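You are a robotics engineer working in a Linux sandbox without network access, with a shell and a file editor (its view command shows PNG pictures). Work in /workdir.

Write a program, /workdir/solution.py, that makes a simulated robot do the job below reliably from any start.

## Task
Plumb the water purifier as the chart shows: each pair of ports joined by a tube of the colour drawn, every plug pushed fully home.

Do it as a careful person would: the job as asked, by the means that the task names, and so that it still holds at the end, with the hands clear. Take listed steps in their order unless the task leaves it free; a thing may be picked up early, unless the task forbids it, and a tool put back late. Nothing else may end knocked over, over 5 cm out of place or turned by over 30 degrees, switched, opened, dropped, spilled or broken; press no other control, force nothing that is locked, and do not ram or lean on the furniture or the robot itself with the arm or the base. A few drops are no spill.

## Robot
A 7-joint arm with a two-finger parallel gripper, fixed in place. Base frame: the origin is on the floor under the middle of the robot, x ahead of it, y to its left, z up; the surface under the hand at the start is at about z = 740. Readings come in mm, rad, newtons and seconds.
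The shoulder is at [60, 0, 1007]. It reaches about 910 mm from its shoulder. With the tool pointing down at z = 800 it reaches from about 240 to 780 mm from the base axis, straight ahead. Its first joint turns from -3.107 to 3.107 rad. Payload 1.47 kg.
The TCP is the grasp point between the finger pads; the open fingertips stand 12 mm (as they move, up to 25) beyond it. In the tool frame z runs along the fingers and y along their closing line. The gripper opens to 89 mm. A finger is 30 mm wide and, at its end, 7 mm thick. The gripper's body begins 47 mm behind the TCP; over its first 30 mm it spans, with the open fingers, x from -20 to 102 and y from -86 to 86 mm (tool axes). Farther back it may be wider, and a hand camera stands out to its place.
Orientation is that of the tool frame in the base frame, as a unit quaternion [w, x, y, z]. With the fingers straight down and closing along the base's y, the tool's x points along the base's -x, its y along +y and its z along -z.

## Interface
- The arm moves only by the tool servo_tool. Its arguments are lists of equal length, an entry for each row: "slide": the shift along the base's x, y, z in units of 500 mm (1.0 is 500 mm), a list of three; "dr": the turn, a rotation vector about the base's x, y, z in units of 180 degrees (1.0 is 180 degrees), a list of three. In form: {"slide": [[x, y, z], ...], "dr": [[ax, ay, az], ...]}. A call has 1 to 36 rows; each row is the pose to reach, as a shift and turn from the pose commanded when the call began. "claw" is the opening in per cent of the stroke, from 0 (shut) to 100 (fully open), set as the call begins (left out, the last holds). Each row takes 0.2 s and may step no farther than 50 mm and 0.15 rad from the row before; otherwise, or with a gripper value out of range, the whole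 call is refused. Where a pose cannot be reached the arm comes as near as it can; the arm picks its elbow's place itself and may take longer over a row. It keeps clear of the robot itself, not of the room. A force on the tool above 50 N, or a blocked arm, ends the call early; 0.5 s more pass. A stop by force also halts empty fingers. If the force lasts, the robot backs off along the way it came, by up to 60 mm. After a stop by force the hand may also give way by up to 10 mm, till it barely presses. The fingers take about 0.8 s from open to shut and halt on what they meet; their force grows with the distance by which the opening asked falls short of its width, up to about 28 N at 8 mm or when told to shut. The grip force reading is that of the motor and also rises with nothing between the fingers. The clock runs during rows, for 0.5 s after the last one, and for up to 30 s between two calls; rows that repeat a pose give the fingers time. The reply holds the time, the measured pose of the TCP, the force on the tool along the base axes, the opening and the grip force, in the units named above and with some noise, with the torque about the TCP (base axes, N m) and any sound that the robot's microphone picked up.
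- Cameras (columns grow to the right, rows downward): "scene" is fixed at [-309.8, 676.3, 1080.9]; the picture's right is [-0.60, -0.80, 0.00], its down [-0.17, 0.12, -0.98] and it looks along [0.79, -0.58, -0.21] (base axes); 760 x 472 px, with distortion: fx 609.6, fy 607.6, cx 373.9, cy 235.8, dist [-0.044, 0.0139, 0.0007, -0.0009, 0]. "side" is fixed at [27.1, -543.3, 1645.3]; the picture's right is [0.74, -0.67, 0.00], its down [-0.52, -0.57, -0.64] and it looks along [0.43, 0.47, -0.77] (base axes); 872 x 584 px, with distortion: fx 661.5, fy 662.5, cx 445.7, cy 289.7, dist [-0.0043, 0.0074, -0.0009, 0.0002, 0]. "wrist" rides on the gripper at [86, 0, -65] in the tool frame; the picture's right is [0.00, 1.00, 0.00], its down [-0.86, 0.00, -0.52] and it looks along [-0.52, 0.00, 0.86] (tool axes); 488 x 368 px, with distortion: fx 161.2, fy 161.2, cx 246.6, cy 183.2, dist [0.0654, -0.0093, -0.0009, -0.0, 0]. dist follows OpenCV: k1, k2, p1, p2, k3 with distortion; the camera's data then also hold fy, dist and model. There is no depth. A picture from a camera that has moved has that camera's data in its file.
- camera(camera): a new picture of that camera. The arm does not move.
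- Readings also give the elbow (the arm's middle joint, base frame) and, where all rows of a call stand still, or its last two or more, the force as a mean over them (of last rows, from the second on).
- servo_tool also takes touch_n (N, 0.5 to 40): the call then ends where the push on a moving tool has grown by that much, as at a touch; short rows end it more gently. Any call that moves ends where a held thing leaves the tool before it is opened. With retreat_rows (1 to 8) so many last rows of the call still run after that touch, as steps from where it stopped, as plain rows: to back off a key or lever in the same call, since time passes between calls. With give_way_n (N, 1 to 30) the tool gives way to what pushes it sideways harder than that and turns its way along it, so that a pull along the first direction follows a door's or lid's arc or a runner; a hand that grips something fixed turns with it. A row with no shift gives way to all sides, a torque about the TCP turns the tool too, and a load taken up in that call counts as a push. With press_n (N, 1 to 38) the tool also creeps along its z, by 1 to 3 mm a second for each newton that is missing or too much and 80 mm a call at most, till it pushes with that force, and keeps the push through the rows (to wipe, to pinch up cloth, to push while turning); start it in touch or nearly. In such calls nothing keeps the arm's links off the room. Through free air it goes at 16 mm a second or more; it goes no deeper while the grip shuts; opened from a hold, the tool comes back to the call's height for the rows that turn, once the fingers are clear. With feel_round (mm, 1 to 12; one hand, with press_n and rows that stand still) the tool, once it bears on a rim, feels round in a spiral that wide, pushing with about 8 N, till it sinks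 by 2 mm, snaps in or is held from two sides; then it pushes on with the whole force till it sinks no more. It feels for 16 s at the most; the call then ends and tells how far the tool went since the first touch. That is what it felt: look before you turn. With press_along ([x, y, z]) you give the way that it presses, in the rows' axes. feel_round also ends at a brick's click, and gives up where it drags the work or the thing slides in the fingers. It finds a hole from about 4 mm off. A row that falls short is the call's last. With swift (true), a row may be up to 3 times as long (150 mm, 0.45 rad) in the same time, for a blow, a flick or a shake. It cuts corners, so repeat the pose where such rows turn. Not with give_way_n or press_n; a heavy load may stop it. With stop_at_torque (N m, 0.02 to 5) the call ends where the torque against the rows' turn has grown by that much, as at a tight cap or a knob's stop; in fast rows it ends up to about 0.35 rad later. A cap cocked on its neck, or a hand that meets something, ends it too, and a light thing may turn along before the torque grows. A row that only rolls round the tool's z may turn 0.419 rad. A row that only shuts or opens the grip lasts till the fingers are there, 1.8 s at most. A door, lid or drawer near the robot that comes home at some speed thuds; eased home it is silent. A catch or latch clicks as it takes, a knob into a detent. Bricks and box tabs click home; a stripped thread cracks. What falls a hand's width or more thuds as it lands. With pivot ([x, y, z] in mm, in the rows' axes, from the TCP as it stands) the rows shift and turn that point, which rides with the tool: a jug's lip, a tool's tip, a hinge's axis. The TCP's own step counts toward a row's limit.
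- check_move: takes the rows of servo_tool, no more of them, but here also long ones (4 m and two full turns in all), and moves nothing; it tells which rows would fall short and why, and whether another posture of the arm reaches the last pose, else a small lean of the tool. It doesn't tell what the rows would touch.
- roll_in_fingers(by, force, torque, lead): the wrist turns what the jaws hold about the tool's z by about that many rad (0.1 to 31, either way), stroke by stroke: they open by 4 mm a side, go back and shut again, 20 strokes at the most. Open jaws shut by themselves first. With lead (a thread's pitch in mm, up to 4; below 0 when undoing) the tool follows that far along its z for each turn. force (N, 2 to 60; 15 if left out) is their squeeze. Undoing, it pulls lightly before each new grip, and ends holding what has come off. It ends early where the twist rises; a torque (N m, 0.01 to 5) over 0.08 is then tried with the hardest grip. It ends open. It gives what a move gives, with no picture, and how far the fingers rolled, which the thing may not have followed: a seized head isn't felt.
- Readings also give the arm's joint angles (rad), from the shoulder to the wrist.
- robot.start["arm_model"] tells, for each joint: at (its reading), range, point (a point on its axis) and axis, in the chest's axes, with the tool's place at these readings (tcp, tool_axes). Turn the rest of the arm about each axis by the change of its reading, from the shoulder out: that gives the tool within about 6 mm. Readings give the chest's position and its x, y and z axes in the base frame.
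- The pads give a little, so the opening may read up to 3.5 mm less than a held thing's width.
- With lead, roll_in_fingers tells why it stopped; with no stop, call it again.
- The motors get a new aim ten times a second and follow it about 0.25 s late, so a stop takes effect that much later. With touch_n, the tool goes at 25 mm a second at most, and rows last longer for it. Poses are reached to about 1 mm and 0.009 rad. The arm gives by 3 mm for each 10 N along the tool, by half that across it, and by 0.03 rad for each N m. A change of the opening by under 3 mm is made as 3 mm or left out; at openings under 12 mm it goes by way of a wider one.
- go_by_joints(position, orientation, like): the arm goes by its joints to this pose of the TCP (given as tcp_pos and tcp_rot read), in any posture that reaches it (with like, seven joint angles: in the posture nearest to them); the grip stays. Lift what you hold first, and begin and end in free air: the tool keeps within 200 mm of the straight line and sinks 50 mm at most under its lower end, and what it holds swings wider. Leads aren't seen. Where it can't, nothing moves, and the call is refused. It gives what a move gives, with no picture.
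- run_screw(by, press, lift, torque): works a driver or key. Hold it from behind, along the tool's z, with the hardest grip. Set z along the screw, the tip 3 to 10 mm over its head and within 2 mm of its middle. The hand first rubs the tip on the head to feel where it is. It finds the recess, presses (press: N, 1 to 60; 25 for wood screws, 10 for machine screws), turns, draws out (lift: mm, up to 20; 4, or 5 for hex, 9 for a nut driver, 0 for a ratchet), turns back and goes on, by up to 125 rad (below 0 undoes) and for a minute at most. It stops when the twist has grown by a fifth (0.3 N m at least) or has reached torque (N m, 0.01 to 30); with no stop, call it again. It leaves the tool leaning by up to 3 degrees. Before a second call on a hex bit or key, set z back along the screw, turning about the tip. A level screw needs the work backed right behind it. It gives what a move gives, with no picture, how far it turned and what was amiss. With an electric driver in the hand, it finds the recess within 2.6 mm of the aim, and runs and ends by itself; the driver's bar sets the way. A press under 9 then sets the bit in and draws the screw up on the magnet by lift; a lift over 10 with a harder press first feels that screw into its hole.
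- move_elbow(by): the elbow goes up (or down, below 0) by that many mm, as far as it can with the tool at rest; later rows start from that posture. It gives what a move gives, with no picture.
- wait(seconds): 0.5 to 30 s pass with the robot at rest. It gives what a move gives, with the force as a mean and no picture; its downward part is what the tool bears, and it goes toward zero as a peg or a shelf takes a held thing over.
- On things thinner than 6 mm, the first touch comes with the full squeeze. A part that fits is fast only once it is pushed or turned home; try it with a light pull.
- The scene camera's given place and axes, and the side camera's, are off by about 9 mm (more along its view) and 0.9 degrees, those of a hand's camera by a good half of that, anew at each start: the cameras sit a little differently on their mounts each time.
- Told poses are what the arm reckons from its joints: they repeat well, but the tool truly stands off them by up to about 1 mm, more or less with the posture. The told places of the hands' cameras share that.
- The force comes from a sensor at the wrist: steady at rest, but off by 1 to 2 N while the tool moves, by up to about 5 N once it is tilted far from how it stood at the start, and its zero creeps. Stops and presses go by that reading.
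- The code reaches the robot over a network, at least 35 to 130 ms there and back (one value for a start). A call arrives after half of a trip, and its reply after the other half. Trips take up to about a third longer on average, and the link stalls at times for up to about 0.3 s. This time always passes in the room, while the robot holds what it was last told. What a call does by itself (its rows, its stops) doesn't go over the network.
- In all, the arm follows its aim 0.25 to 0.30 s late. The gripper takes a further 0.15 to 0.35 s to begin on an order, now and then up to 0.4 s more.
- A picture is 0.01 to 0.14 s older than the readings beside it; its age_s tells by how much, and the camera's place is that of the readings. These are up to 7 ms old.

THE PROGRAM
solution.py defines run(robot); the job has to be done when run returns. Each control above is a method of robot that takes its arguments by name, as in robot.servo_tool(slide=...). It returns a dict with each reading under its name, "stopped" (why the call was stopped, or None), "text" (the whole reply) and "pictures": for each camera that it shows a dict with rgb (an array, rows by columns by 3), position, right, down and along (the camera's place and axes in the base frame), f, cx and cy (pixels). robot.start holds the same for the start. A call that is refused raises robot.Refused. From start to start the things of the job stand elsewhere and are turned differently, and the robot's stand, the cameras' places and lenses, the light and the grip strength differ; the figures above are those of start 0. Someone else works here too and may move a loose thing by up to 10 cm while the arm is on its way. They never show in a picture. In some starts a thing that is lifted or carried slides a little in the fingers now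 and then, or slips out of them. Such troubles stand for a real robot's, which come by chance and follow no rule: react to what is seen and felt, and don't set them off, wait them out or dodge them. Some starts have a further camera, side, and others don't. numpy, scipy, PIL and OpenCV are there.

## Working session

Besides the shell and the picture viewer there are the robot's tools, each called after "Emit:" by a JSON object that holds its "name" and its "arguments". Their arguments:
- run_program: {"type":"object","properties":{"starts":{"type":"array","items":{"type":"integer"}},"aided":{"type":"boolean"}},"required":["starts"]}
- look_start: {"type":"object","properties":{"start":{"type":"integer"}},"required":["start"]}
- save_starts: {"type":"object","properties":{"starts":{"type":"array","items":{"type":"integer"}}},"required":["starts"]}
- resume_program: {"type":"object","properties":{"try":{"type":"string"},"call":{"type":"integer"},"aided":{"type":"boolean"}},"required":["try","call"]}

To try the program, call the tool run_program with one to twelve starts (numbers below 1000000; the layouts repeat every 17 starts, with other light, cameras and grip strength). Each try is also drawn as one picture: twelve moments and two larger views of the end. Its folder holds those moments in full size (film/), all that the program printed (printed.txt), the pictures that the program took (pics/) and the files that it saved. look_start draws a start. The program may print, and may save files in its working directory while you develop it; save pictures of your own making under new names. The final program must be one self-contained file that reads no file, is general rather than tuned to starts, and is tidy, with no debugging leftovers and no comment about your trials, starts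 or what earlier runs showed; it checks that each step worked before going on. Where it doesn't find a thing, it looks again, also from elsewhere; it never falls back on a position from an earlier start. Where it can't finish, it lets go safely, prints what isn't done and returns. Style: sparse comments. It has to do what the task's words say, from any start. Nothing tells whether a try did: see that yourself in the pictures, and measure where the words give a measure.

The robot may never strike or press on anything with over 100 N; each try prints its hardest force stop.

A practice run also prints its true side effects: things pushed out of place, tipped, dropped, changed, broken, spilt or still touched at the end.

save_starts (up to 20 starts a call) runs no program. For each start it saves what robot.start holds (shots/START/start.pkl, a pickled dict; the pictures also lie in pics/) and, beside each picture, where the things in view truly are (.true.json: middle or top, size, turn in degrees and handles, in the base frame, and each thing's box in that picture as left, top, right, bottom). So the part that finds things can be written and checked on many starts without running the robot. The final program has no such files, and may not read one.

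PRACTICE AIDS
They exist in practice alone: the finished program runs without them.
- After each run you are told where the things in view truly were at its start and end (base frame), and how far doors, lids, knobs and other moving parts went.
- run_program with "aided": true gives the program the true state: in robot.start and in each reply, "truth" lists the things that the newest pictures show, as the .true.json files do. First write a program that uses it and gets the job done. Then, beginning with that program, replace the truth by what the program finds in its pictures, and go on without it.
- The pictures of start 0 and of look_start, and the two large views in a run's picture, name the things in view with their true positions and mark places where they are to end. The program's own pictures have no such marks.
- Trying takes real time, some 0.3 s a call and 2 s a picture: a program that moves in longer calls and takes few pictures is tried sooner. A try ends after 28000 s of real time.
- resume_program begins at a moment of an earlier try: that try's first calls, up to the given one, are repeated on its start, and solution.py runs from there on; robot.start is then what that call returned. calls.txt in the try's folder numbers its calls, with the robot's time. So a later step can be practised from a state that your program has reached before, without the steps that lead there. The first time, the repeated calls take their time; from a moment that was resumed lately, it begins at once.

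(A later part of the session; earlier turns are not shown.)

```bash
cd /workdir && cat src/c_tubes.py src/d_room.py
```

```text
COLOURS = ("red", "white", "blue", "black")
STEM, SLEEVE, TUBE = 15.0, 26.0, 208.0
SLEEVE_RADIUS, TUBE_RADIUS = 7.0, 3.2


def ramp(value, low, high):
    return np.clip((value - low) / (high - low), 0, 1)


class Palette:
    """Tells the tubes' colours from the table's, whatever the exposure and the light."""

    def __init__(self, views, ports):
        places = np.array(list(ports.values()))
        rings = (places[:, None] + 7.2 * level(np.arange(12) * 30 * DEG)).reshape(-1, 3)
        around = Grid(places.mean(0) - UP * POST_HEIGHT, 110, 360, 10).points
        around = around[np.abs(around[..., 1] - places[:, 1].mean()) > 250]
        whites, tables = [], []
        for view in views:
            ring, table = (view.sample(view.rgb, p)[view.sample(view.clear, p) > 0.9] for p in (rings, around))
            if len(ring) > 40 and len(table) > 100:
                white = np.median(ring, 0)
                whites.append(white / white[1])
                tables.append(np.median(table, 0) / white)
        self.white, self.table = np.median(whites, 0), np.median(tables, 0)

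    def maps(self, view, blur):
        """How much each pixel is like each tube colour, a plug's grey stem and the bare table."""
        def bareness(rgb):
            tint = np.log((rgb + 0.02) / (self.table + 0.02))
            return ramp(np.hypot(tint[..., 0] - tint[..., 1], tint[..., 2] - tint[..., 1]), 0.17, 0.07)

        rgb = cv2.GaussianBlur(view.rgb, (0, 0), 0.5) / (200 * self.white).astype(np.float32)
        bare = (bareness(rgb) > 0.3) & (view.clear > 0)
        if bare.sum() > 2000:
            rgb = rgb * (self.table / np.median(rgb[bare], 0))
        table = bareness(rgb) * view.clear
        light = rgb[..., 1] / self.table[1]
        weight = table * np.minimum(light, 1) ** 4
        light = (cv2.blur(weight * light, (27, 27)) + 0.01) / (cv2.blur(weight, (27, 27)) + 0.01)
        r, g, b = np.moveaxis(rgb / light[..., None], -1, 0)
        red_of_table, _, blue_of_table = self.table / self.table[1]
        red = ramp((r - red_of_table * g) / (r + 0.1), 0.1, 0.5)
        blue = ramp((b - r) / (b + 0.1), 0.06, 0.5)
        grey = ramp((b + 0.01) / (g + 0.01), blue_of_table + 0.06, 0.97) * ramp(red + blue, 0.5, 0.1)
        white = grey * ramp(g, 0.4, 0.75)
        black = ramp(np.maximum(r, b), 0.68, 0.36) * (0.7 + 0.3 * grey) * ramp(red + blue, 0.8, 0.3)
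        stem = grey * ramp(g, 0.25, 0.42)
        return [cv2.GaussianBlur((m * view.clear).astype(np.float32), (0, 0), blur)
                for m in (red, white, blue, black, stem, table)]


STEM_MAP, TABLE_MAP = 4, 5
# Stations along a plug, from the sleeve's middle toward the tip: place, offset, map, weight.
PLUG_PATTERN = np.array(
    [(u, v, 0, 1 / 25) for u in (-11, -6, 0, 6, 11) for v in (-5.5, -3, 0, 3, 5.5)]
    + [(u, v, 0, -0.5 / 10) for u in (-10, -5, 0, 5, 10) for v in (-9.5, 9.5)]
    + [(u, v, 0, -0.5 / 12) for u in (-19, -15.5, 15.5) for v in (-6.5, 6.5)] * 2
    + [(u, v, 0, 0.25 / 6) for u in (-17, -23, -29) for v in (-1.2, 1.2)]
    + [(u, v, 0, -0.25 / 6) for u in (-24, -29, -34) for v in (-6.5, 6.5)]
    + [(u, v, 1, 0.35 / 8) for u in (16, 19, 22, 25.5) for v in (-1.5, 1.5)]
    + [(u, v, 1, -0.2 / 6) for u in (18, 22, 26) for v in (-6, 6)]
    + [(u, v, 1, -0.15 / 4) for u in (31, 35) for v in (-1.5, 1.5)])


def across(view, points, tangents):
    return unit(np.cross(tangents, points - view.place) + 1e-9)


def plug_match(view, colour, centres, stems):
    """How well plugs with these sleeve middles and stem directions match the view; 1.6 at best."""
    u, v, kind, weight = PLUG_PATTERN.T
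    slant = np.abs((unit(centres - view.place) * stems).sum(-1, keepdims=True))
    rim = np.interp(u, (-13, 13, 28), (-1, 1, 0.45)) * np.sqrt(np.maximum(SLEEVE_RADIUS ** 2 - v * v, 0))
    along = u + rim * np.minimum(slant / np.sqrt(1.001 - slant ** 2), 1.5)
    points = (centres[..., None, :] + along[..., None] * stems[..., None, :]
              + v[:, None] * across(view, centres, stems)[..., None, :])
    values = view.sample(np.dstack([view.maps[colour], view.maps[STEM_MAP]]), points)
    return np.where(kind > 0, values[..., 1], values[..., 0]) @ weight


def tube_match(view, colour, points):
    """How much of a ridge of the colour the view shows at each point of these curves."""
    side = across(view, points, np.gradient(points, axis=-2))
    left, middle, right = (view.sample(view.maps[colour], points + v * side) for v in (-7, 0, 7))
    return middle - 0.3 * (left + right) - 0.4 * np.minimum(left, right)


def best_of(score, guess, spread, rounds=7, count=160):
    """Cross-entropy search: narrows a cloud of guesses onto the best score."""
    random = np.random.default_rng(0)
    best, cloud = np.array(guess, float), guess + spread * random.normal(size=(count, len(guess)))
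    for _ in range(rounds):
        cloud[0] = best
        values = score(cloud)
        elite = cloud[np.argsort(-values)[:count // 8]]
        best, top = elite[0], values.max()
        mix = random.normal(size=(count, len(elite))) / np.sqrt(len(elite))
        cloud = (best + elite.mean(0)) / 2 + 1.15 * mix @ (elite - elite.mean(0))
        cloud += 0.02 * spread * random.normal(size=cloud.shape)
    return best, top


def plug_candidates(view, grid, colour, least=0.6):
    """Places and headings at which a plug may lie on the grid's level."""
    maps = view.sample(np.dstack([view.maps[colour], view.maps[STEM_MAP]]), grid.points)
    reach = int(40 / grid.pitch) + 1
    u, v, kind, weight = PLUG_PATTERN.T
    cells = np.argwhere(cv2.blur(maps[..., 0], (5, 5)) > 0.4)
    padded = np.pad(maps, ((reach, reach), (reach, reach), (0, 0)))
    score, heading = np.zeros(grid.shape), np.zeros(grid.shape)
    for angle in np.arange(36) * 10 * DEG:
        steps = (u[:, None] * level(angle) + v[:, None] * level(angle + np.pi / 2)) / grid.pitch
        i, j = (np.rint(steps[:, k]).astype(int) + cells[:, k:k + 1] + reach for k in (0, 1))
        value = padded[i, j, kind.astype(int)] @ weight
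        better = value > score[tuple(cells.T)]
        score[tuple(cells[better].T)], heading[tuple(cells[better].T)] = value[better], angle
    peaks = np.argwhere((score == ndimage.maximum_filter(score, 7)) & (score > least))
    peaks = peaks[np.argsort(-score[tuple(peaks.T)])[:10]]
    return [(grid.at(cell), heading[tuple(cell)]) for cell in peaks]


def bent(centre, headings, pitches):
    """Tubes that leave a plug at `centre`; the angles give the way of each of 21 pieces and the far plug."""
    ways = level(headings) * np.cos(pitches)[..., None] + UP * np.sin(pitches)[..., None]
    lengths = np.r_[SLEEVE / 2, np.full(20, TUBE / 20), SLEEVE / 2]
    points = centre[..., None, :] + np.cumsum(ways * lengths[:, None], -2)
    return points[..., :-1, :], points[..., -1, :], ways


def bends(knots):
    """Spreads angles given at evenly spaced knots over the pieces of a tube."""
    at = np.r_[0, (np.arange(20) + 0.5) / 20, 1] * (knots.shape[-1] - 1)
    return knots @ np.maximum(0, 1 - np.abs(at - np.arange(knots.shape[-1])[:, None]))


class Tube:
    def __init__(self, colour, curve, plugs, stems, clarity, score):
        self.colour, self.curve, self.plugs, self.stems = colour, curve, plugs, stems
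        self.clarity, self.score = clarity, score
        self.covered = self.covering = 0.0
        knots = np.vstack([plugs[0] + 28 * stems[0], curve, plugs[1] + 28 * stems[1]])
        length = np.r_[0, np.cumsum(span(np.diff(knots, axis=0)))]
        self.line = np.stack([np.interp(np.linspace(0, length[-1], 146), length, k) for k in knots.T], -1)


def trace(view, colour, centre, heading):
    """Follows a lying tube from a plug to its other end."""
    def shape(x):
        headings = bends(heading + np.pi + np.cumsum(x[:, 2:], 1))
        near = centre + np.c_[x[:, :2], np.zeros(len(x))]
        curve, far, ways = bent(near, headings, 0 * headings)
        return curve - 2 * UP, np.stack([near, far], 1), np.stack([-ways[:, 0], ways[:, -1]], 1)

    def score(x):
        curve, plugs, stems = shape(x)
        stiffness = 0.05 * (np.diff(x[:, 3:]) ** 2).sum(1) + 0.03 * (x[:, 3:] ** 2).sum(1)
        return 2 * tube_match(view, colour, curve).mean(1) + plug_match(view, colour, plugs, stems).sum(1) / 2 - stiffness

    x, value = best_of(score, np.zeros(7), np.array([1, 1, 0.12, 0.2, 0.2, 0.2, 0.2]), rounds=9, count=320)
    curve, plugs, stems = (part[0] for part in shape(x[None]))
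    return Tube(colour, curve, plugs, stems, plug_match(view, colour, plugs, stems), value)


def lying_tubes(view, grid, colours):
    """The tubes that lie on the table, the clearest first."""
    found = [trace(view, colour, *place) for colour in colours for place in plug_candidates(view, grid, colour)]
    tubes = []
    for tube in sorted(found, key=lambda t: -t.score):
        own = view.sample(view.clear, tube.curve) > 0.9
        for other in tubes:
            own &= span(tube.curve[:, None] - other.line[None]).min(1) > 6
        shown = view.sample(view.clear, tube.plugs + 10 * tube.stems) > 0.9
        side = across(view, tube.curve, np.gradient(tube.curve, axis=0))
        on_table = np.max([view.sample(view.maps[TABLE_MAP], tube.curve + v * side) for v in (-14, 14)], 0)
        shares_plug = any(span(tube.plugs[:, None] - other.plugs[None]).min() < 9 for other in tubes)
        if (own.sum() >= 8 and not shares_plug and shown.any() and tube.clarity[shown].min() > 0.45
                and tube.clarity.max() > 0.8 and on_table[own].mean() > 0.5
                and np.percentile(tube_match(view, tube.colour, tube.curve)[own], 25) > 0.2):
            tubes.append(tube)
    for tube, other in itertools.permutations(tubes, 2):
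        apart = span(tube.line[:, None] - other.line[None]).min(1)
        if apart.min() < 3:
            mine, theirs = (view.sample(view.maps[t.colour], tube.line[apart < 3]).mean() for t in (tube, other))
            below = 0.4 if tube.colour == other.colour else float(theirs + 0.15 * (tube.colour != 3) > mine)
            tube.covered += below
            other.covering += below
    return tubes


def lying_plug(view, colour, centre, stem):
    """Refines a lying plug's place from close by."""
    def shape(x):
        return centre + np.c_[x[:, :2], np.zeros(len(x))], level(bearing(stem) + x[:, 2])

    def score(x):
        centres, stems = shape(x)
        return plug_match(view, colour, centres, stems) - 0.001 * (x[:, :2] ** 2).sum(1) - x[:, 2] ** 2

    x, clarity = best_of(score, np.zeros(3), np.array([3, 3, 0.1]))
    return *(part[0] for part in shape(x[None])), clarity


def held_plug(view, centre, stem):
    """Where the sleeve's middle shows between the fingers; both arguments and the result are in the tool's frame."""
    def tones(along, beside):
        points = centre + along[..., None] * stem + beside[..., None] * np.array([0, 1, 0])
        return np.log(view.sample(view.rgb, view.tcp + (points + 5 * np.cross([0, 1, 0], stem)) @ view.tool.T) + 12)

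    middles, (along, beside) = np.arange(-3, 3.1, 0.2), np.mgrid[-10:12:2.0, 1:18:0.5]
    middle = min(middles, key=lambda y: np.abs(tones(along, y + beside) - tones(along, y - beside)).mean())
    along, shifts = np.arange(-36, 36.1, 0.5), np.arange(-18, 18.1, 0.5)
    slopes = ndimage.gaussian_filter1d(tones(along, middle + np.array([[-5.3], [-4.5], [4.5], [5.3]])), 1.2, 1, order=1)
    edges = np.interp(shifts + np.arange(-13, 14)[:, None], along, np.linalg.norm(slopes, axis=-1).mean(0))
    score = np.sqrt(edges[0] * edges[-1]) + 0.3 * (edges[0] + edges[-1]) - edges[3:-3].mean(0) - 1e-4 * shifts ** 2
    return centre + shifts[np.argmax(score)] * stem + [0, middle, 0]


def swung(points, about, angles):
    """Turns each row of points about the upright through `about`."""
    shape = (-1,) + (1,) * (points.ndim - 2)
    turn = np.exp(1j * angles).reshape(shape) * ((points - about)[..., 0] + 1j * (points - about)[..., 1])
    return np.stack([about[0] + turn.real, about[1] + turn.imag, points[..., 2]], -1)


def standing_tube(views, colour, port, misses=()):
    """The free plug of a tube that rises from a port; it droops, or curls if it has been bent, to any side."""
    droop = 90 * DEG - 110 * DEG * (1 - np.linspace(1, 0, 6) ** 1.8)
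    curl = 90 * DEG - 175 * DEG * (1 - np.linspace(1, 0, 6) ** 1.2) - droop

    def shape(x):
        headings = x[:, :1] + bends(np.c_[np.zeros(len(x)), x[:, 2:4]])
        pitches = bends(droop + x[:, 1:2] * curl) + bends(np.c_[np.zeros(len(x)), x[:, 4:]])
        curve, far, ways = bent(np.tile(port + UP * SLEEVE / 2, (len(x), 1)), headings, pitches)
        return curve, far, ways[:, -1]

    def score(x):
        curve, far, stem = shape(x)
        prior = (x[:, 2:] ** 2) @ [0.5, 0.3, 1, 1, 0.5] + (x[:, 6] - x[:, 5]) ** 2
        prior += 0.2 * np.abs(x[:, 1]) + 3 * (x[:, 1] - np.clip(x[:, 1], 0, 1.1)) ** 2
        prior += sum(0.4 * (np.linalg.norm(far - miss, axis=1) < 30) for miss in misses)
        return np.mean([2 * tube_match(view, colour, curve[:, 3:]).mean(1) + plug_match(view, colour, far, stem)
                        for view in views], 0) - prior

    sides, curls = np.arange(0, 360, 1.5) * DEG, np.arange(-0.15, 1.3, 0.15)
    scan = np.array([score(np.c_[sides, np.tile([c, 0, 0, 0, 0, 0], (len(sides), 1))]) for c in curls])
    peaks = np.argwhere(scan == ndimage.maximum_filter(scan, (5, 15), mode=("nearest", "wrap")))
    spread = np.array([0.08, 0.1, 0.15, 0.25, 0.1, 0.1, 0.12])
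    x, value = max((best_of(score, np.r_[sides[j], curls[i], np.zeros(5)], spread, rounds=10, count=320)
                    for i, j in peaks[np.argsort(-scan[tuple(peaks.T)])[:5]]), key=lambda fit: fit[1])
    curve, far, stem = (part[0] for part in shape(x[None]))
    return far, stem, value


def hanging_plug(views, colour, port, centre, stem):
    """Triangulates a free plug, which may swing round the port between views; gives it as last seen."""
    side = unit(np.cross(stem, centre - port + 60 * UP))
    frame = np.array([stem, side, np.cross(stem, side)])

    def shape(x):
        return centre + x[:, :3] @ frame, unit(stem + x[:, 3:5] @ frame[1:])

    def score(x):
        centres, stems = shape(x)
        total = -(x[:, :5] ** 2) @ [1e-4, 2e-5, 1e-4, 0.5, 1]
        for k, view in enumerate(views):
            drift = x[:, 5 + k] if k < len(views) - 1 else np.zeros(len(x))
            at, way = swung(centres, port, drift), swung(stems, np.zeros(3), drift)
            neck = at[:, None] - np.arange(20, 50, 7)[:, None] * way[:, None]
            total += plug_match(view, colour, at, way) + 0.4 * tube_match(view, colour, neck).mean(1) - 2 * drift ** 2
        return total / len(views)

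    spread = np.r_[7, 9, 7, 0.08, 0.08, np.full(len(views) - 1, 0.04)]
    x, _ = best_of(score, 0 * spread, spread, rounds=8, count=600)
    x, clarity = best_of(score, x, spread / 4, rounds=8, count=300)
    return *(part[0] for part in shape(x[None])), clarity


def hand_points(opening):
    """Points all over the hand and the wrist, in the tool's frame."""
    def fill(*ranges):
        return list(itertools.product(*(np.linspace(*r) for r in ranges)))

    w, back = opening / 2, 13 * (opening / 89) ** 2
    half = (fill((-15, 15, 6), (w, w + 7, 3), (12 - back, 25 - back, 3))
            + fill((-15, 15, 3), (w, w + 14, 2), (-23 - back, 10 - back, 4))
            + [(x, w + 20 + 28 * u, -25 - 20 * u) for x in (-10, 10) for u in np.linspace(0, 1, 5)])
    body = (fill((-20, 32, 4), (-53, 53, 7), (-47, -70, 2)) + fill((-60, 34, 5), (-45, 45, 5), (-85, -157, 4))
            + [(x, y, z) for y in (-15, 15) for x, z in ((98, -71), (110, -92), (89, -104), (77, -85), (55, -95))]
            + [(50 * np.cos(a), 50 * np.sin(a), z) for a in np.arange(10) * 36 * DEG for z in (-185, -220, -255, -290)])
    return np.vstack([half, np.array(half) * [1, -1, 1], body])


class Room:
    """What stands on the table, as upright prisms: the distance to each one's outline, and its top."""

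    def __init__(self, ports):
        self.ports = ports
        places = np.array(list(ports.values()))
        self.centre = places.mean(0)
        self.table = self.centre[2] - POST_HEIGHT
        self.grid = Grid(np.r_[550, self.centre[1], self.table], 450, 800, 2.0)
        self.bare = np.zeros(self.grid.shape, bool)
        ahead = unit(ports["TASTE OUT"] + ports["TASTE IN"] - ports["SEDIMENT IN"] - ports["SEDIMENT OUT"])
        self.ahead, self.left = ahead, np.cross(UP, ahead)
        x, y = (self.grid.points - self.centre) @ ahead, (self.grid.points - self.centre) @ self.left
        at = dict(zip(ports, (places - self.centre) @ np.array([ahead, self.left]).T))

        def around(names, near, far, wide):
            (x0, y0), (x1, y1) = np.min([at[n] for n in names], 0), np.max([at[n] for n in names], 0)
            return (x > x0 - near) & (x < x1 + far) & (y > y0 - wide) & (y < y1 + wide)

        self.plate = around(ports, 34, 30, 31)
        parts = around(PORT_ROWS[1] + PORT_ROWS[2], 28, 32, 0) | around(("PUMP IN", "PUMP OUT"), -12, -12, 25)
        parts |= around(("RESTRICTOR OUT", "RESTRICTOR IN"), 0, 0, 10)
        for name in ports:
            parts |= around([name], 25, -8, 17) | (span(self.grid.points - ports[name]) < 11)
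        self.board = [self.prism(self.plate, 9), self.prism(parts, POST_HEIGHT - 1)]
        self.cartridges = np.array([ports[name] + beside * ahead - UP * down for name in PORT_ROWS[1] + PORT_ROWS[2]
                                    for beside in (-30, 30) for down in (0, 50)])
        self.behind = x > max(p[0] for p in at.values()) + 45
        self.chart, self.arches, self.margin = [], [], None

    def prism(self, outline, height):
        distance = cv2.distanceTransform((~outline).astype(np.uint8), cv2.DIST_L2, 5)
        return distance * self.grid.pitch, self.table + height

    def strokes(self, lines, radius):
        image = np.zeros(self.grid.shape, np.uint8)
        cells = [np.rint((line[:, :2] - self.grid.origin) / self.grid.pitch)[:, ::-1].astype(np.int32) for line in lines]
        distance, _ = self.prism(cv2.polylines(image, cells, False, 1) > 0, 0)
        return np.maximum(distance - radius, 0)

    def take_in(self, view):
        """Notes the bare table in a view. What hides the table behind the purifier is the leaning chart."""
        self.bare |= view.sample(view.maps[TABLE_MAP], self.grid.points) > 0.5
        disc = cv2.getStructuringElement(cv2.MORPH_ELLIPSE, (25, 25))
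        table = cv2.morphologyEx(cv2.medianBlur(self.bare.astype(np.uint8), 5), cv2.MORPH_CLOSE, disc) > 0
        self.margin, _ = self.prism(~table | self.plate, 0)
        chart = self.behind & ~table
        depth = ndimage.maximum_filter1d(np.cumsum(chart, 0) * self.grid.pitch, 41, axis=1)
        self.chart = [self.prism(chart & (depth > 0.6 * (top - 55)), top) for top in (50, 100, 155, 210, 265)]

    def set_arches(self, links):
        lines = [np.array([self.ports[name] for name in link[1:]]) for link in links]
        self.arches = [(self.strokes(lines, 8), self.centre[2] + 108)] if lines else []

    def clutter(self, tubes):
        if not tubes:
            return []
        sleeves = [np.array([p - 6 * s, p + 6 * s]) for tube in tubes for p, s in zip(tube.plugs, tube.stems)]
        return [(self.strokes([tube.line for tube in tubes], TUBE_RADIUS), self.table + 10),
                (self.strokes(sleeves, SLEEVE_RADIUS), self.table + 15)]

    def cells(self, points):
        cells = np.rint((points[..., :2] - self.grid.origin) / self.grid.pitch).astype(int)
        return tuple(np.moveaxis(np.clip(cells, 0, np.array(self.grid.shape) - 1), -1, 0))

    def gap_of(self, points, prisms):
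        cells, z = self.cells(points), points[..., 2]
        return min((np.hypot(distance[cells], np.maximum(z - top, 0)).min() for distance, top in prisms), default=999.0)

    def gap(self, poses, hand, prisms=None):
        """The least distance between the hand at these poses and the prisms; by default the fixed things."""
        points = np.array([point_of(pose, hand) for pose in poses])
        return self.gap_of(points, self.board + self.chart if prisms is None else prisms)


class Posture:
    """Foresees the joints: along a path the servo takes the least joint motion."""

    def __init__(self, start):
        model, chest = start["arm_model"], np.array(start["chest axes"], float)
        self.zero, self.limits = np.array(model["at"]), np.array(model["range"])
        self.points = np.array(model["point"]) @ chest + start["chest position"]
        self.axes = unit(np.array(model["axis"]) @ chest)
        self.tcp = np.array(model["tcp"]) @ chest + start["chest position"]
        self.tool = (np.array(model["tool_axes"]) @ chest).T
        self.skews = np.cross(np.eye(3), self.axes[:, None])
        wrist = (self.points[5] - self.tcp) @ self.tool
        self.shoulder, self.wrist_offset, self.hand_length = self.points[1], span(wrist), -wrist[2]

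    def stretch(self, pose):
        """From the shoulder to the wrist's centre, which lies a little beside the tool's axis."""
        z = axes_of(*pose[3:])[:, 2]
        arm = pose[:3] - self.hand_length * z - self.shoulder
        return arm - self.wrist_offset * unit(arm - (arm @ z) * z + 1e-6)

    def tucked(self, pose, limit=612):
        """The pose, drawn in toward the shoulder as far as the arm's reach asks."""
        arm = self.stretch(pose)
        excess = max(0, span(arm) - np.sqrt(max(limit ** 2 - arm[2] ** 2, 0)))
        return shifted(pose, -excess * level(bearing(arm)))

    def through(self, corners, **spacing):
        """A path from the first corner (left out) through the others, bowed inward where it is too far."""
        path = []
        for a, b in zip(corners, corners[1:]):
            if np.abs(a - b).max() > 1e-6:
                limit = max(612, np.linalg.norm(self.stretch(a)), np.linalg.norm(self.stretch(b)))
                knots = [a] + [self.tucked(pose, limit) for pose in between(a, b, **spacing)]
                path += sum((between(p, q, **spacing) for p, q in zip(knots, knots[1:])), [])
        return path

    def chain(self, joints):
        angles = (joints - self.zero)[:, None, None]
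        turns = np.eye(3) + np.sin(angles) * self.skews + (1 - np.cos(angles)) * self.skews @ self.skews
        R, t, points, axes = np.eye(3), np.zeros(3), np.empty((7, 3)), np.empty((7, 3))
        for i in range(7):
            points[i], axes[i] = R @ self.points[i] + t, R @ self.axes[i]
            R = R @ turns[i]
            t = points[i] - R @ self.points[i]
        return R @ self.tcp + t, R @ self.tool, points, axes

    def solve(self, joints, pose, rounds, upright=False):
        wanted = axes_of(*pose[3:])
        for _ in range(rounds):
            tcp, R, points, axes = self.chain(joints)
            E = wanted @ R.T
            error = np.r_[(pose[:3] - tcp) / 300, (E[2, 1] - E[1, 2]) / 2, (E[0, 2] - E[2, 0]) / 2, (E[1, 0] - E[0, 1]) / 2]
            if np.linalg.norm(error) < 0.002:
                break
            J = np.vstack([np.cross(axes, tcp - points).T / 300, axes.T])
            J[:, 2] *= not upright
            step = J.T @ np.linalg.solve(J @ J.T + 1e-4 * np.eye(6), error)
            joints = joints + step * min(1, 0.5 / (np.abs(step).max() + 1e-9))
        return joints, np.linalg.norm(error), points

    def upright(self, pose):
        """The joints for a pose with the elbow on top, or None."""
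        guess = np.array([bearing(pose), 0, 0, 1.9, 0, 1.2, bearing(pose) - pose[3]])
        joints, error, _ = self.solve(guess, pose, 14, upright=True)
        return joints if error < 0.003 and self.slack(joints) > 0 else None

    def ease(self, pose):
        joints = self.upright(pose)
        return -1.0 if joints is None else self.slack(joints)

    def slack(self, joints, points=None):
        points = self.chain(joints)[2] if points is None else points
        reach = np.linalg.norm(points[5] - points[1])
        return min(np.min(joints - self.limits[:, 0]) - 0.08, np.min(self.limits[:, 1] - joints) - 0.08,
                   (638 - reach) / 100)

    def along(self, joints, poses, room):
        """The least room that the joints have along a path; below 0 it cannot be followed."""
        least = 1.0
        for pose in poses:
            before = joints
            joints, error, points = self.solve(joints, pose, 8)
            forearm = points[5] + np.linspace(0, 1, 4)[:, None] * (points[3] - points[5])
            least = min(least, self.slack(joints, points), 1 - np.abs(joints - before).max(), 1 - error / 0.01,
                        (room.gap_of(forearm, room.board + room.chart) - 65) / 30, (forearm[:, 2].min() - room.table - 70) / 30)
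            if least < 0:
                break
        return least
```

```bash
cd /workdir && sed -n 1,330p src/e_job.py
```

```text
# The chart: colour, the port that takes the first plug, the port that takes the second.
LINKS = (("black", "DRAIN", "RESTRICTOR OUT"), ("black", "WASTE", "RESTRICTOR IN"),
         ("white", "SEDIMENT OUT", "CARBON IN"), ("blue", "MEMBRANE OUT", "TASTE IN"),
         ("red", "SEDIMENT IN", "SUPPLY"), ("white", "CARBON OUT", "PUMP IN"),
         ("white", "MEMBRANE IN", "PUMP OUT"), ("blue", "TASTE OUT", "FAUCET"))
# The first port of each pair is hard to reach once the tube from the second stands.
BETTER_AFTER = {"SEDIMENT OUT": "DRAIN", "MEMBRANE OUT": "WASTE"}

# A plug is held by the fingers' corner, slanting across them, so that it can be both
# lifted off the table and pushed straight down.
SLANT = 50 * DEG
UPRIGHT = SLANT - 90 * DEG
HELD_STEM = np.array([np.cos(SLANT), 0, np.sin(SLANT)])
HELD_DEPTH = np.array([np.sin(SLANT), 0, -np.cos(SLANT)])
CORNER, FINGERTIP, PUSHER = np.array([-15.0, 0, 25]), np.array([0.0, 0, 25]), np.array([-3.0, 0, 25])
TABLE_GRIP = CORNER + 3 * HELD_STEM + 6 * HELD_DEPTH
AIR_GRIP = CORNER + 2 * HELD_STEM + 9 * HELD_DEPTH
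TO_TIP = SLEEVE / 2 + STEM
PUSH_TILT = CARRY_TILT = -20 * DEG
DOWN = [0, 0, -1]

Fetch = collections.namedtuple("Fetch", "cost link heading centre stem grip opening")


def claw_for(opening):
    return float(min(100, opening / 0.888))


class Job:
    def __init__(self, robot):
        self.robot, self.arm, self.posture = robot, Arm(robot), Posture(robot.start)
        self.ports, views = survey(self.arm)
        self.room, self.palette = Room(self.ports), Palette(views, self.ports)
        for view in views:
            view.maps = self.palette.maps(view, 0.3)
            self.room.take_in(view)
        self.height = self.room.centre[2] + 165
        self.todo, self.begun = list(LINKS), []
        self.plugged, self.home = {}, set()
        self.misses, self.tries = [], collections.Counter()

    # Moving about

    def look(self, blur=0.3):
        view = self.arm.look()
        view.maps = self.palette.maps(view, blur)
        return view

    def joints(self):
        return np.array(self.arm.reply["joint angles"], float)

    def slack(self, poses):
        return self.posture.along(self.joints(), poses, self.room)

    def in_reach(self, poses):
        stride = -(-len(poses) // 36)
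        return "would fall short" not in self.robot.check_move(**self.arm.rows(poses[::-stride][::-1])[1])["text"]

    def go(self, poses, **options):
        stopped = self.arm.follow(poses, **options)
        if stopped or np.linalg.norm(self.arm.tcp - poses[-1][:3]) > 6:
            raise Setback(f"a move ended early: {stopped}")

    def ways_to(self, start, goal, **spacing):
        """Paths that pass over everything on the table, the shortest first."""
        hand = hand_points(89)
        for height, pulled_in in itertools.product((self.height, self.height + 70), (0, 1)):
            corners = [self.posture.tucked(np.r_[pose[:2], max(pose[2], height), pose[3:]]) for pose in (start, goal)]
            if pulled_in:
                middle = (corners[0] + corners[1]) / 2
                corners.insert(1, np.r_[middle[:2] * 480 / span(middle), middle[2:4], 0])
            aloft = self.posture.through(corners, **spacing)
            if self.room.gap(corners[:1] + aloft, hand, self.room.chart) > 5:
                yield ([start] + self.posture.through([start, corners[0]], **spacing) + aloft
                       + self.posture.through([corners[-1], goal], **spacing))

    def travel(self, goal, **options):
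        for attempt in range(3):
            if attempt:
                self.rise(inward=attempt > 1)
                self.straighten(always=True)
            for way in self.ways_to(self.arm.pose, goal, step=70, turn=0.22):
                if self.slack(way) > 0:
                    return self.go(way[1:] + way[-1:], swift=True, **options)
        raise Setback("no way to a pose")

    def rise(self, inward=False):
        pose, side = self.arm.pose, bearing(self.arm.pose)
        corners = [pose, self.posture.tucked(np.r_[pose[:2], max(pose[2], self.height), pose[3:]])]
        if inward:
            corners.append(np.r_[450 * level(side) + (self.height + 30) * UP, np.clip(pose[3], side - 2.5, side + 2.5), 0])
        self.arm.follow(self.posture.through(corners))

    def straighten(self, always=False):
        """Brings the elbow back on top, since it wanders as the hand turns."""
        joints = self.posture.upright(self.arm.pose)
        if joints is not None and np.abs(joints - self.joints()).max() > (0.1 if always else 0.55):
            self.arm.repose(joints)

    def side_of(self, point):
        return np.sign((point - self.room.centre) @ self.room.left)

    # Choosing a tube

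    def side_view(self, side, attempt):
        ahead, out, above = ((20, 345, 255), (20, 440, 255), (-50, 290, 255), (120, 330, 275))[attempt % 4]
        spot = self.room.centre + ahead * self.room.ahead + side * out * self.room.left
        for nearer in (0, 50, 100, 150):
            pose = pose_with(CAMERA, spot - nearer * level(bearing(spot)) + UP * above,
                             bearing(self.room.left * side), 14 * DEG)
            if self.posture.ease(pose) > 0.4:
                break
        return spot, pose

    def view_side(self, side, attempt):
        spot, pose = self.side_view(side, attempt)
        self.travel(pose, claw=100)
        self.straighten()
        view = self.look()
        self.room.take_in(view)
        colours = {COLOURS.index(link[0]) for link in self.todo}
        return lying_tubes(view, Grid(np.r_[spot[:2], self.room.table + 7], 330, 260, 1.5), colours)

    def grips(self, centre, stem, clutter):
        """Ways to take a lying plug for plugging in, as (cost, pose, opening), the best first."""
        options = []
        for askew, opening in ((0, 30), (0, 21), (10, 27), (-10, 27), (20, 31), (-20, 31)):
            pose = pose_with(TABLE_GRIP, centre, bearing(stem) + askew * DEG, SLANT)
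            fixed = self.room.gap([pose, self.hover(pose)], hand_points(opening))
            loose = min(self.room.gap([pose], hand_points(w), clutter) for w in (14, opening))
            if fixed > 4 and loose > 0.5:
                cost = 0.4 * abs(askew) + (opening < 25) + max(0, 12 - fixed) + 3 * max(0, 4 - loose)
                cost += 0.5 * max(0, 10 - self.room.gap([pose], hand_points(opening), self.room.arches))
                options.append((cost, pose, opening))
        return sorted(options, key=lambda option: option[0])

    def hover(self, pose):
        return self.posture.tucked(shifted(pose, 50 * UP - 55 * np.sin(pose[4]) * level(pose[3])), 625)

    def crowding(self, port, heading, grip):
        """What it costs to work at a port with this heading, for the finished tubes in the way."""
        poses = [pose_with(grip, port + UP * 17, heading, UPRIGHT), pose_with(PUSHER, port + UP * 28, heading, PUSH_TILT)]
        if self.room.gap(poses, hand_points(25), self.room.chart) < 10:
            return 1000
        hand = hand_points(20)
        gaps = [self.room.gap(poses, hand[k::8], self.room.arches) for k in range(8)]
        return np.mean([3 * max(0, 12 - gap) for gap in gaps])

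    def ways_in(self, link):
        """The best (cost, link, heading) for a first plug. The tube then droops away from the hand."""
        options = []
        for swapped, turn in itertools.product((0, 1), (0, 15, -15, 30, -30, 45, -45) + (180,) * (link[0] != "white")):
            order = (link[0], link[1 + swapped], link[2 - swapped])
            port = self.ports[order[1]]
            heading = bearing(self.room.left * -self.side_of(port)) + turn * DEG
            options.append((self.crowding(port, heading, TABLE_GRIP) + min(0.35 * abs(turn), 30) + 12 * swapped, order, heading))
        ways = []
        for cost, order, heading in sorted(options):
            if len(ways) > 1 and cost > sorted(ways)[1][0]:
                break
            port = self.ports[order[1]]
            ease = self.posture.ease(pose_with(TABLE_GRIP, port + TO_TIP * UP, heading, UPRIGHT))
            cost += 40 * max(0, 0.2 - ease) + self.second_cost(order, port - 181 * level(heading) + 71 * UP,
                                                              unit(-level(heading) - 0.37 * UP))
            if ease > 0 and cost < 500:
                ways.append((cost, order, heading))
        return sorted(ways)[:2]

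    def carry_path(self, grip, port, heading):
        """From a lying plug to above its port. The stem keeps a lean while it turns, so that the tube trails."""
        beside = self.room.centre + self.side_of(grip[:3]) * 290 * self.room.left - 30 * self.room.ahead
        lifted = self.posture.tucked(shifted(grip, 55 * UP + 10 * level(grip[3])), 625)
        near = pose_with(TABLE_GRIP, port + (TO_TIP + 14) * UP, heading, UPRIGHT)
        half_way = grip[3] + np.clip(near[3] - grip[3], -70 * DEG, 70 * DEG)
        aloft = [pose_with(TABLE_GRIP, np.r_[place[:2], self.height + 10], turn, CARRY_TILT, turn)
                 for place, turn in (((beside + grip[:3]) / 2, half_way), (port, near[3]))] + [shifted(near, 90 * UP)]
        corners = [grip, lifted] + [self.posture.tucked(pose) for pose in aloft] + [near]
        return [self.posture.through(pair) for pair in zip(corners, corners[1:])]

    def plan_fetch(self, tube, ways_in, clutter):
        options = []
        for centre, stem, clarity in zip(tube.plugs, tube.stems, tube.clarity):
            doubt = 25 * sum(span(centre - miss) < 12 for miss in self.misses) + 20 * max(0, 1 - clarity)
            for (cost, pose, opening), (extra, link, heading) in itertools.product(self.grips(centre, stem, clutter), ways_in):
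                turn = abs(pose_with(TABLE_GRIP, self.ports[link[1]], heading, UPRIGHT)[3] - pose[3])
                cost += doubt + extra - ways_in[0][0] + 12 * max(0, turn - 2.5)
                if clarity > 0.6 and cost < 60:
                    options.append(Fetch(cost, link, heading, centre, stem, pose, opening))
        plans = []
        for plan in sorted(options, key=lambda option: option.cost):
            if plans and plan.cost > min(other.cost for other in plans):
                break
            legs = self.carry_path(plan.grip, self.ports[plan.link[1]], plan.heading)
            if self.room.gap(sum(legs[:3], []), hand_points(14)) < 4:
                continue
            for way in self.ways_to(self.arm.pose, self.hover(plan.grip), step=70, turn=0.22):
                slack = self.slack(way + between(way[-1], plan.grip) + sum(legs, []))
                if slack > 0:
                    plans.append(plan._replace(cost=plan.cost + 40 * max(0, 0.25 - slack)))
                    break
        return min(plans, key=lambda plan: plan.cost, default=None)

    def choose(self, tubes):
        """The tube to take next and the plan for it; no plan if it has to be laid elsewhere first."""
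        choices, ways = [], {}
        for tube, link in itertools.product(tubes, self.todo):
            if link[0] == COLOURS[tube.colour]:
                cost = 2 * self.todo.index(link) + 100 * tube.covered + 30 * (tube.clarity.min() < 0.45)
                cost += 90 * (self.side_of(self.ports[link[1]]) != self.side_of(tube.plugs.mean(0)))
                early = any(BETTER_AFTER.get(link[1]) in other for other in self.todo)
                missed = sum(span(tube.line - miss).min() < 12 for miss in self.misses)
                choices.append((cost + 70 * early + 25 * self.tries[link], tube, link))
                choices.append((cost + (45 if early and tube.covering else 65 + 70 * early) + 25 * missed, tube, None))
        best = (np.inf, None, None)
        for cost, tube, link in sorted(choices, key=lambda choice: choice[0]):
            if cost < best[0] and not link:
                best = (cost, tube, None)
            elif cost < best[0]:
                ways[link] = ways.get(link) or self.ways_in(link)
                plan = self.plan_fetch(tube, ways[link], self.room.clutter([t for t in tubes if t is not tube]))
                if plan and cost + plan.cost < best[0]:
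                    best = (cost + plan.cost, tube, plan)
        return best[1:]

    # Taking a lying tube

    def close_on(self, pose, opening, least, most, above=22):
        self.go(self.arm.route(shifted(pose, above * UP)), claw=claw_for(opening))
        if self.arm.follow(self.arm.route(pose, step=6), touch_n=5) and self.arm.tcp[2] > pose[2] + 2.5:
            raise Setback("the fingers met something on the way down")
        self.arm.rest(1, claw=0)
        if not least < self.arm.width < most:
            raise Setback(f"the fingers closed to {self.arm.width:.0f} mm")

    def find_again(self, colour, centre, stem):
        found, way, clarity = lying_plug(self.look(0.9), colour, centre, stem)
        if clarity < 0.55 or span(found - centre) > 7:
            raise Setback("the plug is no longer where it lay")
        return found, way

    def lay_out(self, tube, others):
        """Moves a tube with upright fingers to where one of its plugs can be taken."""
        clutter = self.room.clutter(others)
        holds = []
        for end, back, opening in itertools.product((0, 1), (15, 60, 80, 110, 145), (30, 22)):
            line = tube.line[::-1] if end else tube.line
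            k = round(back / 2)
            spot, way = np.r_[line[k, :2], self.room.table + 1.2], unit(line[k - 4] - line[k + 4])
            for flip in (0, np.pi):
                pose = pose_with(FINGERTIP, spot, bearing(way) + flip, 0)
                fixed = self.room.gap([pose], hand_points(opening))
                loose = min(self.room.gap([pose], hand_points(w), clutter) for w in (6, 14, opening))
                if fixed > 3 and loose > 0.5 and self.posture.ease(pose) > 0:
                    cost = 0.1 * back + max(0, 12 - fixed) + 3 * max(0, 4 - loose) + (opening < 25)
                    cost += 25 * sum(span(spot - miss) < 12 for miss in self.misses) + 10 * (tube.clarity[end] < 0.6)
                    holds.append((cost, pose, opening, way, back, end))
        for _, pose, opening, way, back, end in sorted(holds, key=lambda hold: hold[0])[:12]:
            path = self.plan_lay_down(pose, way, back, clutter)
            if path:
                break
        else:
            self.misses.append(tube.plugs[0])
            raise Setback("a tube cannot be reached")
        self.misses.append(pose[:3])
        self.travel(self.hover(pose), claw=claw_for(opening + 20))
        view = self.look(0.9)
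        side = np.cross(UP, way)
        stretch = point_of(pose, FINGERTIP) + UP * 4 + np.arange(-20, 21, 5)[:, None] * way
        shifts = np.arange(-6, 6.1, 0.5)
        match = tube_match(view, tube.colour, stretch + shifts[:, None, None] * side).mean(1)
        if match.max() < 0.2:
            raise Setback("the tube is no longer where it lay")
        self.close_on(shifted(pose, side * shifts[np.argmax(match - 0.005 * shifts ** 2)]), opening, 3, 17)
        self.go(path)
        self.arm.rest(1, claw=claw_for(30))
        self.rise()

    def plan_lay_down(self, hold, way, back, clutter):
        """A path that takes a tube, held `back` from its tip, to a free place that suits the arm."""
        room = self.room
        spots = room.grid.points[::20, ::20][room.margin[::20, ::20] > 45] + 7 * UP
        spots = spots[(span(spots - hold[:3]) < 380) & (span(spots) > 330)]
        turns = np.arange(-180, 180, 20) * DEG
        stems = level(bearing(way) + turns)
        lines = spots[:, None, None] - np.arange(-28, 265, 15)[:, None] * stems[None, :, None]
        margin = room.margin[room.cells(lines)]
        apart = clutter[0][0][room.cells(lines)] if clutter else np.full(margin.shape, 99.0)
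        cost = (0.04 * span(spots - hold[:3])[:, None] + 6 * np.abs(turns) + 0.05 * np.abs(span(spots) - 520)[:, None]
                + 0.2 * np.maximum(0, 90 - margin[..., :12].min(-1)) + 25 * (apart.min(-1) < 10))
        inward = -self.side_of(hold[:3]) * np.pi / 2
        cost += 12 * np.maximum(0, np.abs(wrap(bearing(stems) - bearing(hold)) + bearing(hold) - inward) - 2.2)
        cost[(margin.min(-1) < 30) | (apart[..., :5].min(-1) < 35) | (span(lines).min(-1) < 280)] = np.inf
        for i, j in np.array(np.unravel_index(np.argsort(cost, axis=None), cost.shape)).T[:250]:
            if cost[i, j] == np.inf:
                break
            grips = self.grips(spots[i], stems[j], clutter)
            if not grips or grips[0][0] > 1 or self.posture.ease(grips[0][1]) < 0.35:
                continue
            down = pose_with(FINGERTIP, spots[i] - (back - 15) * stems[j] - 5 * UP, 0, 0)
            down[3] = hold[3] + turns[j]
            lift, slide = (175, 60) if back < 100 else (110, 0)
            corners = [hold, shifted(hold, 40 * UP), shifted(hold, lift * UP),
                       shifted(down, lift * UP - slide * stems[j]), shifted(down, 25 * UP), down]
            path = sum((between(a, b, step=30) for a, b in zip(corners, corners[1:])), [])
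            if abs(down[3] - bearing(down)) > 165 * DEG or room.gap(path, hand_points(22)) < 3:
                continue
            for approach in self.ways_to(self.arm.pose, hold, step=70, turn=0.22):
                if self.slack(approach + path) > 0:
                    return path
        return None

    # Plugging in

    def sight(self, port, grip):
        """The held plug's tip in the tool's frame and the port's hole, as one picture shows them."""
        if not 11 < self.arm.width < 16.5:
            raise Setback("the plug left the fingers")
        view = self.arm.look()
        hole, clarity = hole_beside(view, port, view.tool[:, 1])
        return held_plug(view, grip, HELD_STEM) + TO_TIP * HELD_STEM, hole if clarity > 0.15 else port

    def press_in(self, free):
        """Presses the held plug into the port's mouth; tells whether it then holds against a light tug."""
        arm, snaps = self.arm, self.arm.snaps
        arm.rest(8, press_n=20, press_along=DOWN, give_way_n=2)
        arm.rest(4, press_n=1.5, press_along=DOWN, give_way_n=2)
        for _ in range(3):
            if arm.snaps == snaps:
                arm.follow([shifted(arm.pose, np.clip((arm.force - free)[2] + 3.5, 2, 9) / 2.2 * UP)] * 3)
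            if arm.snaps > snaps or (arm.force - free)[2] < -1.5:
```

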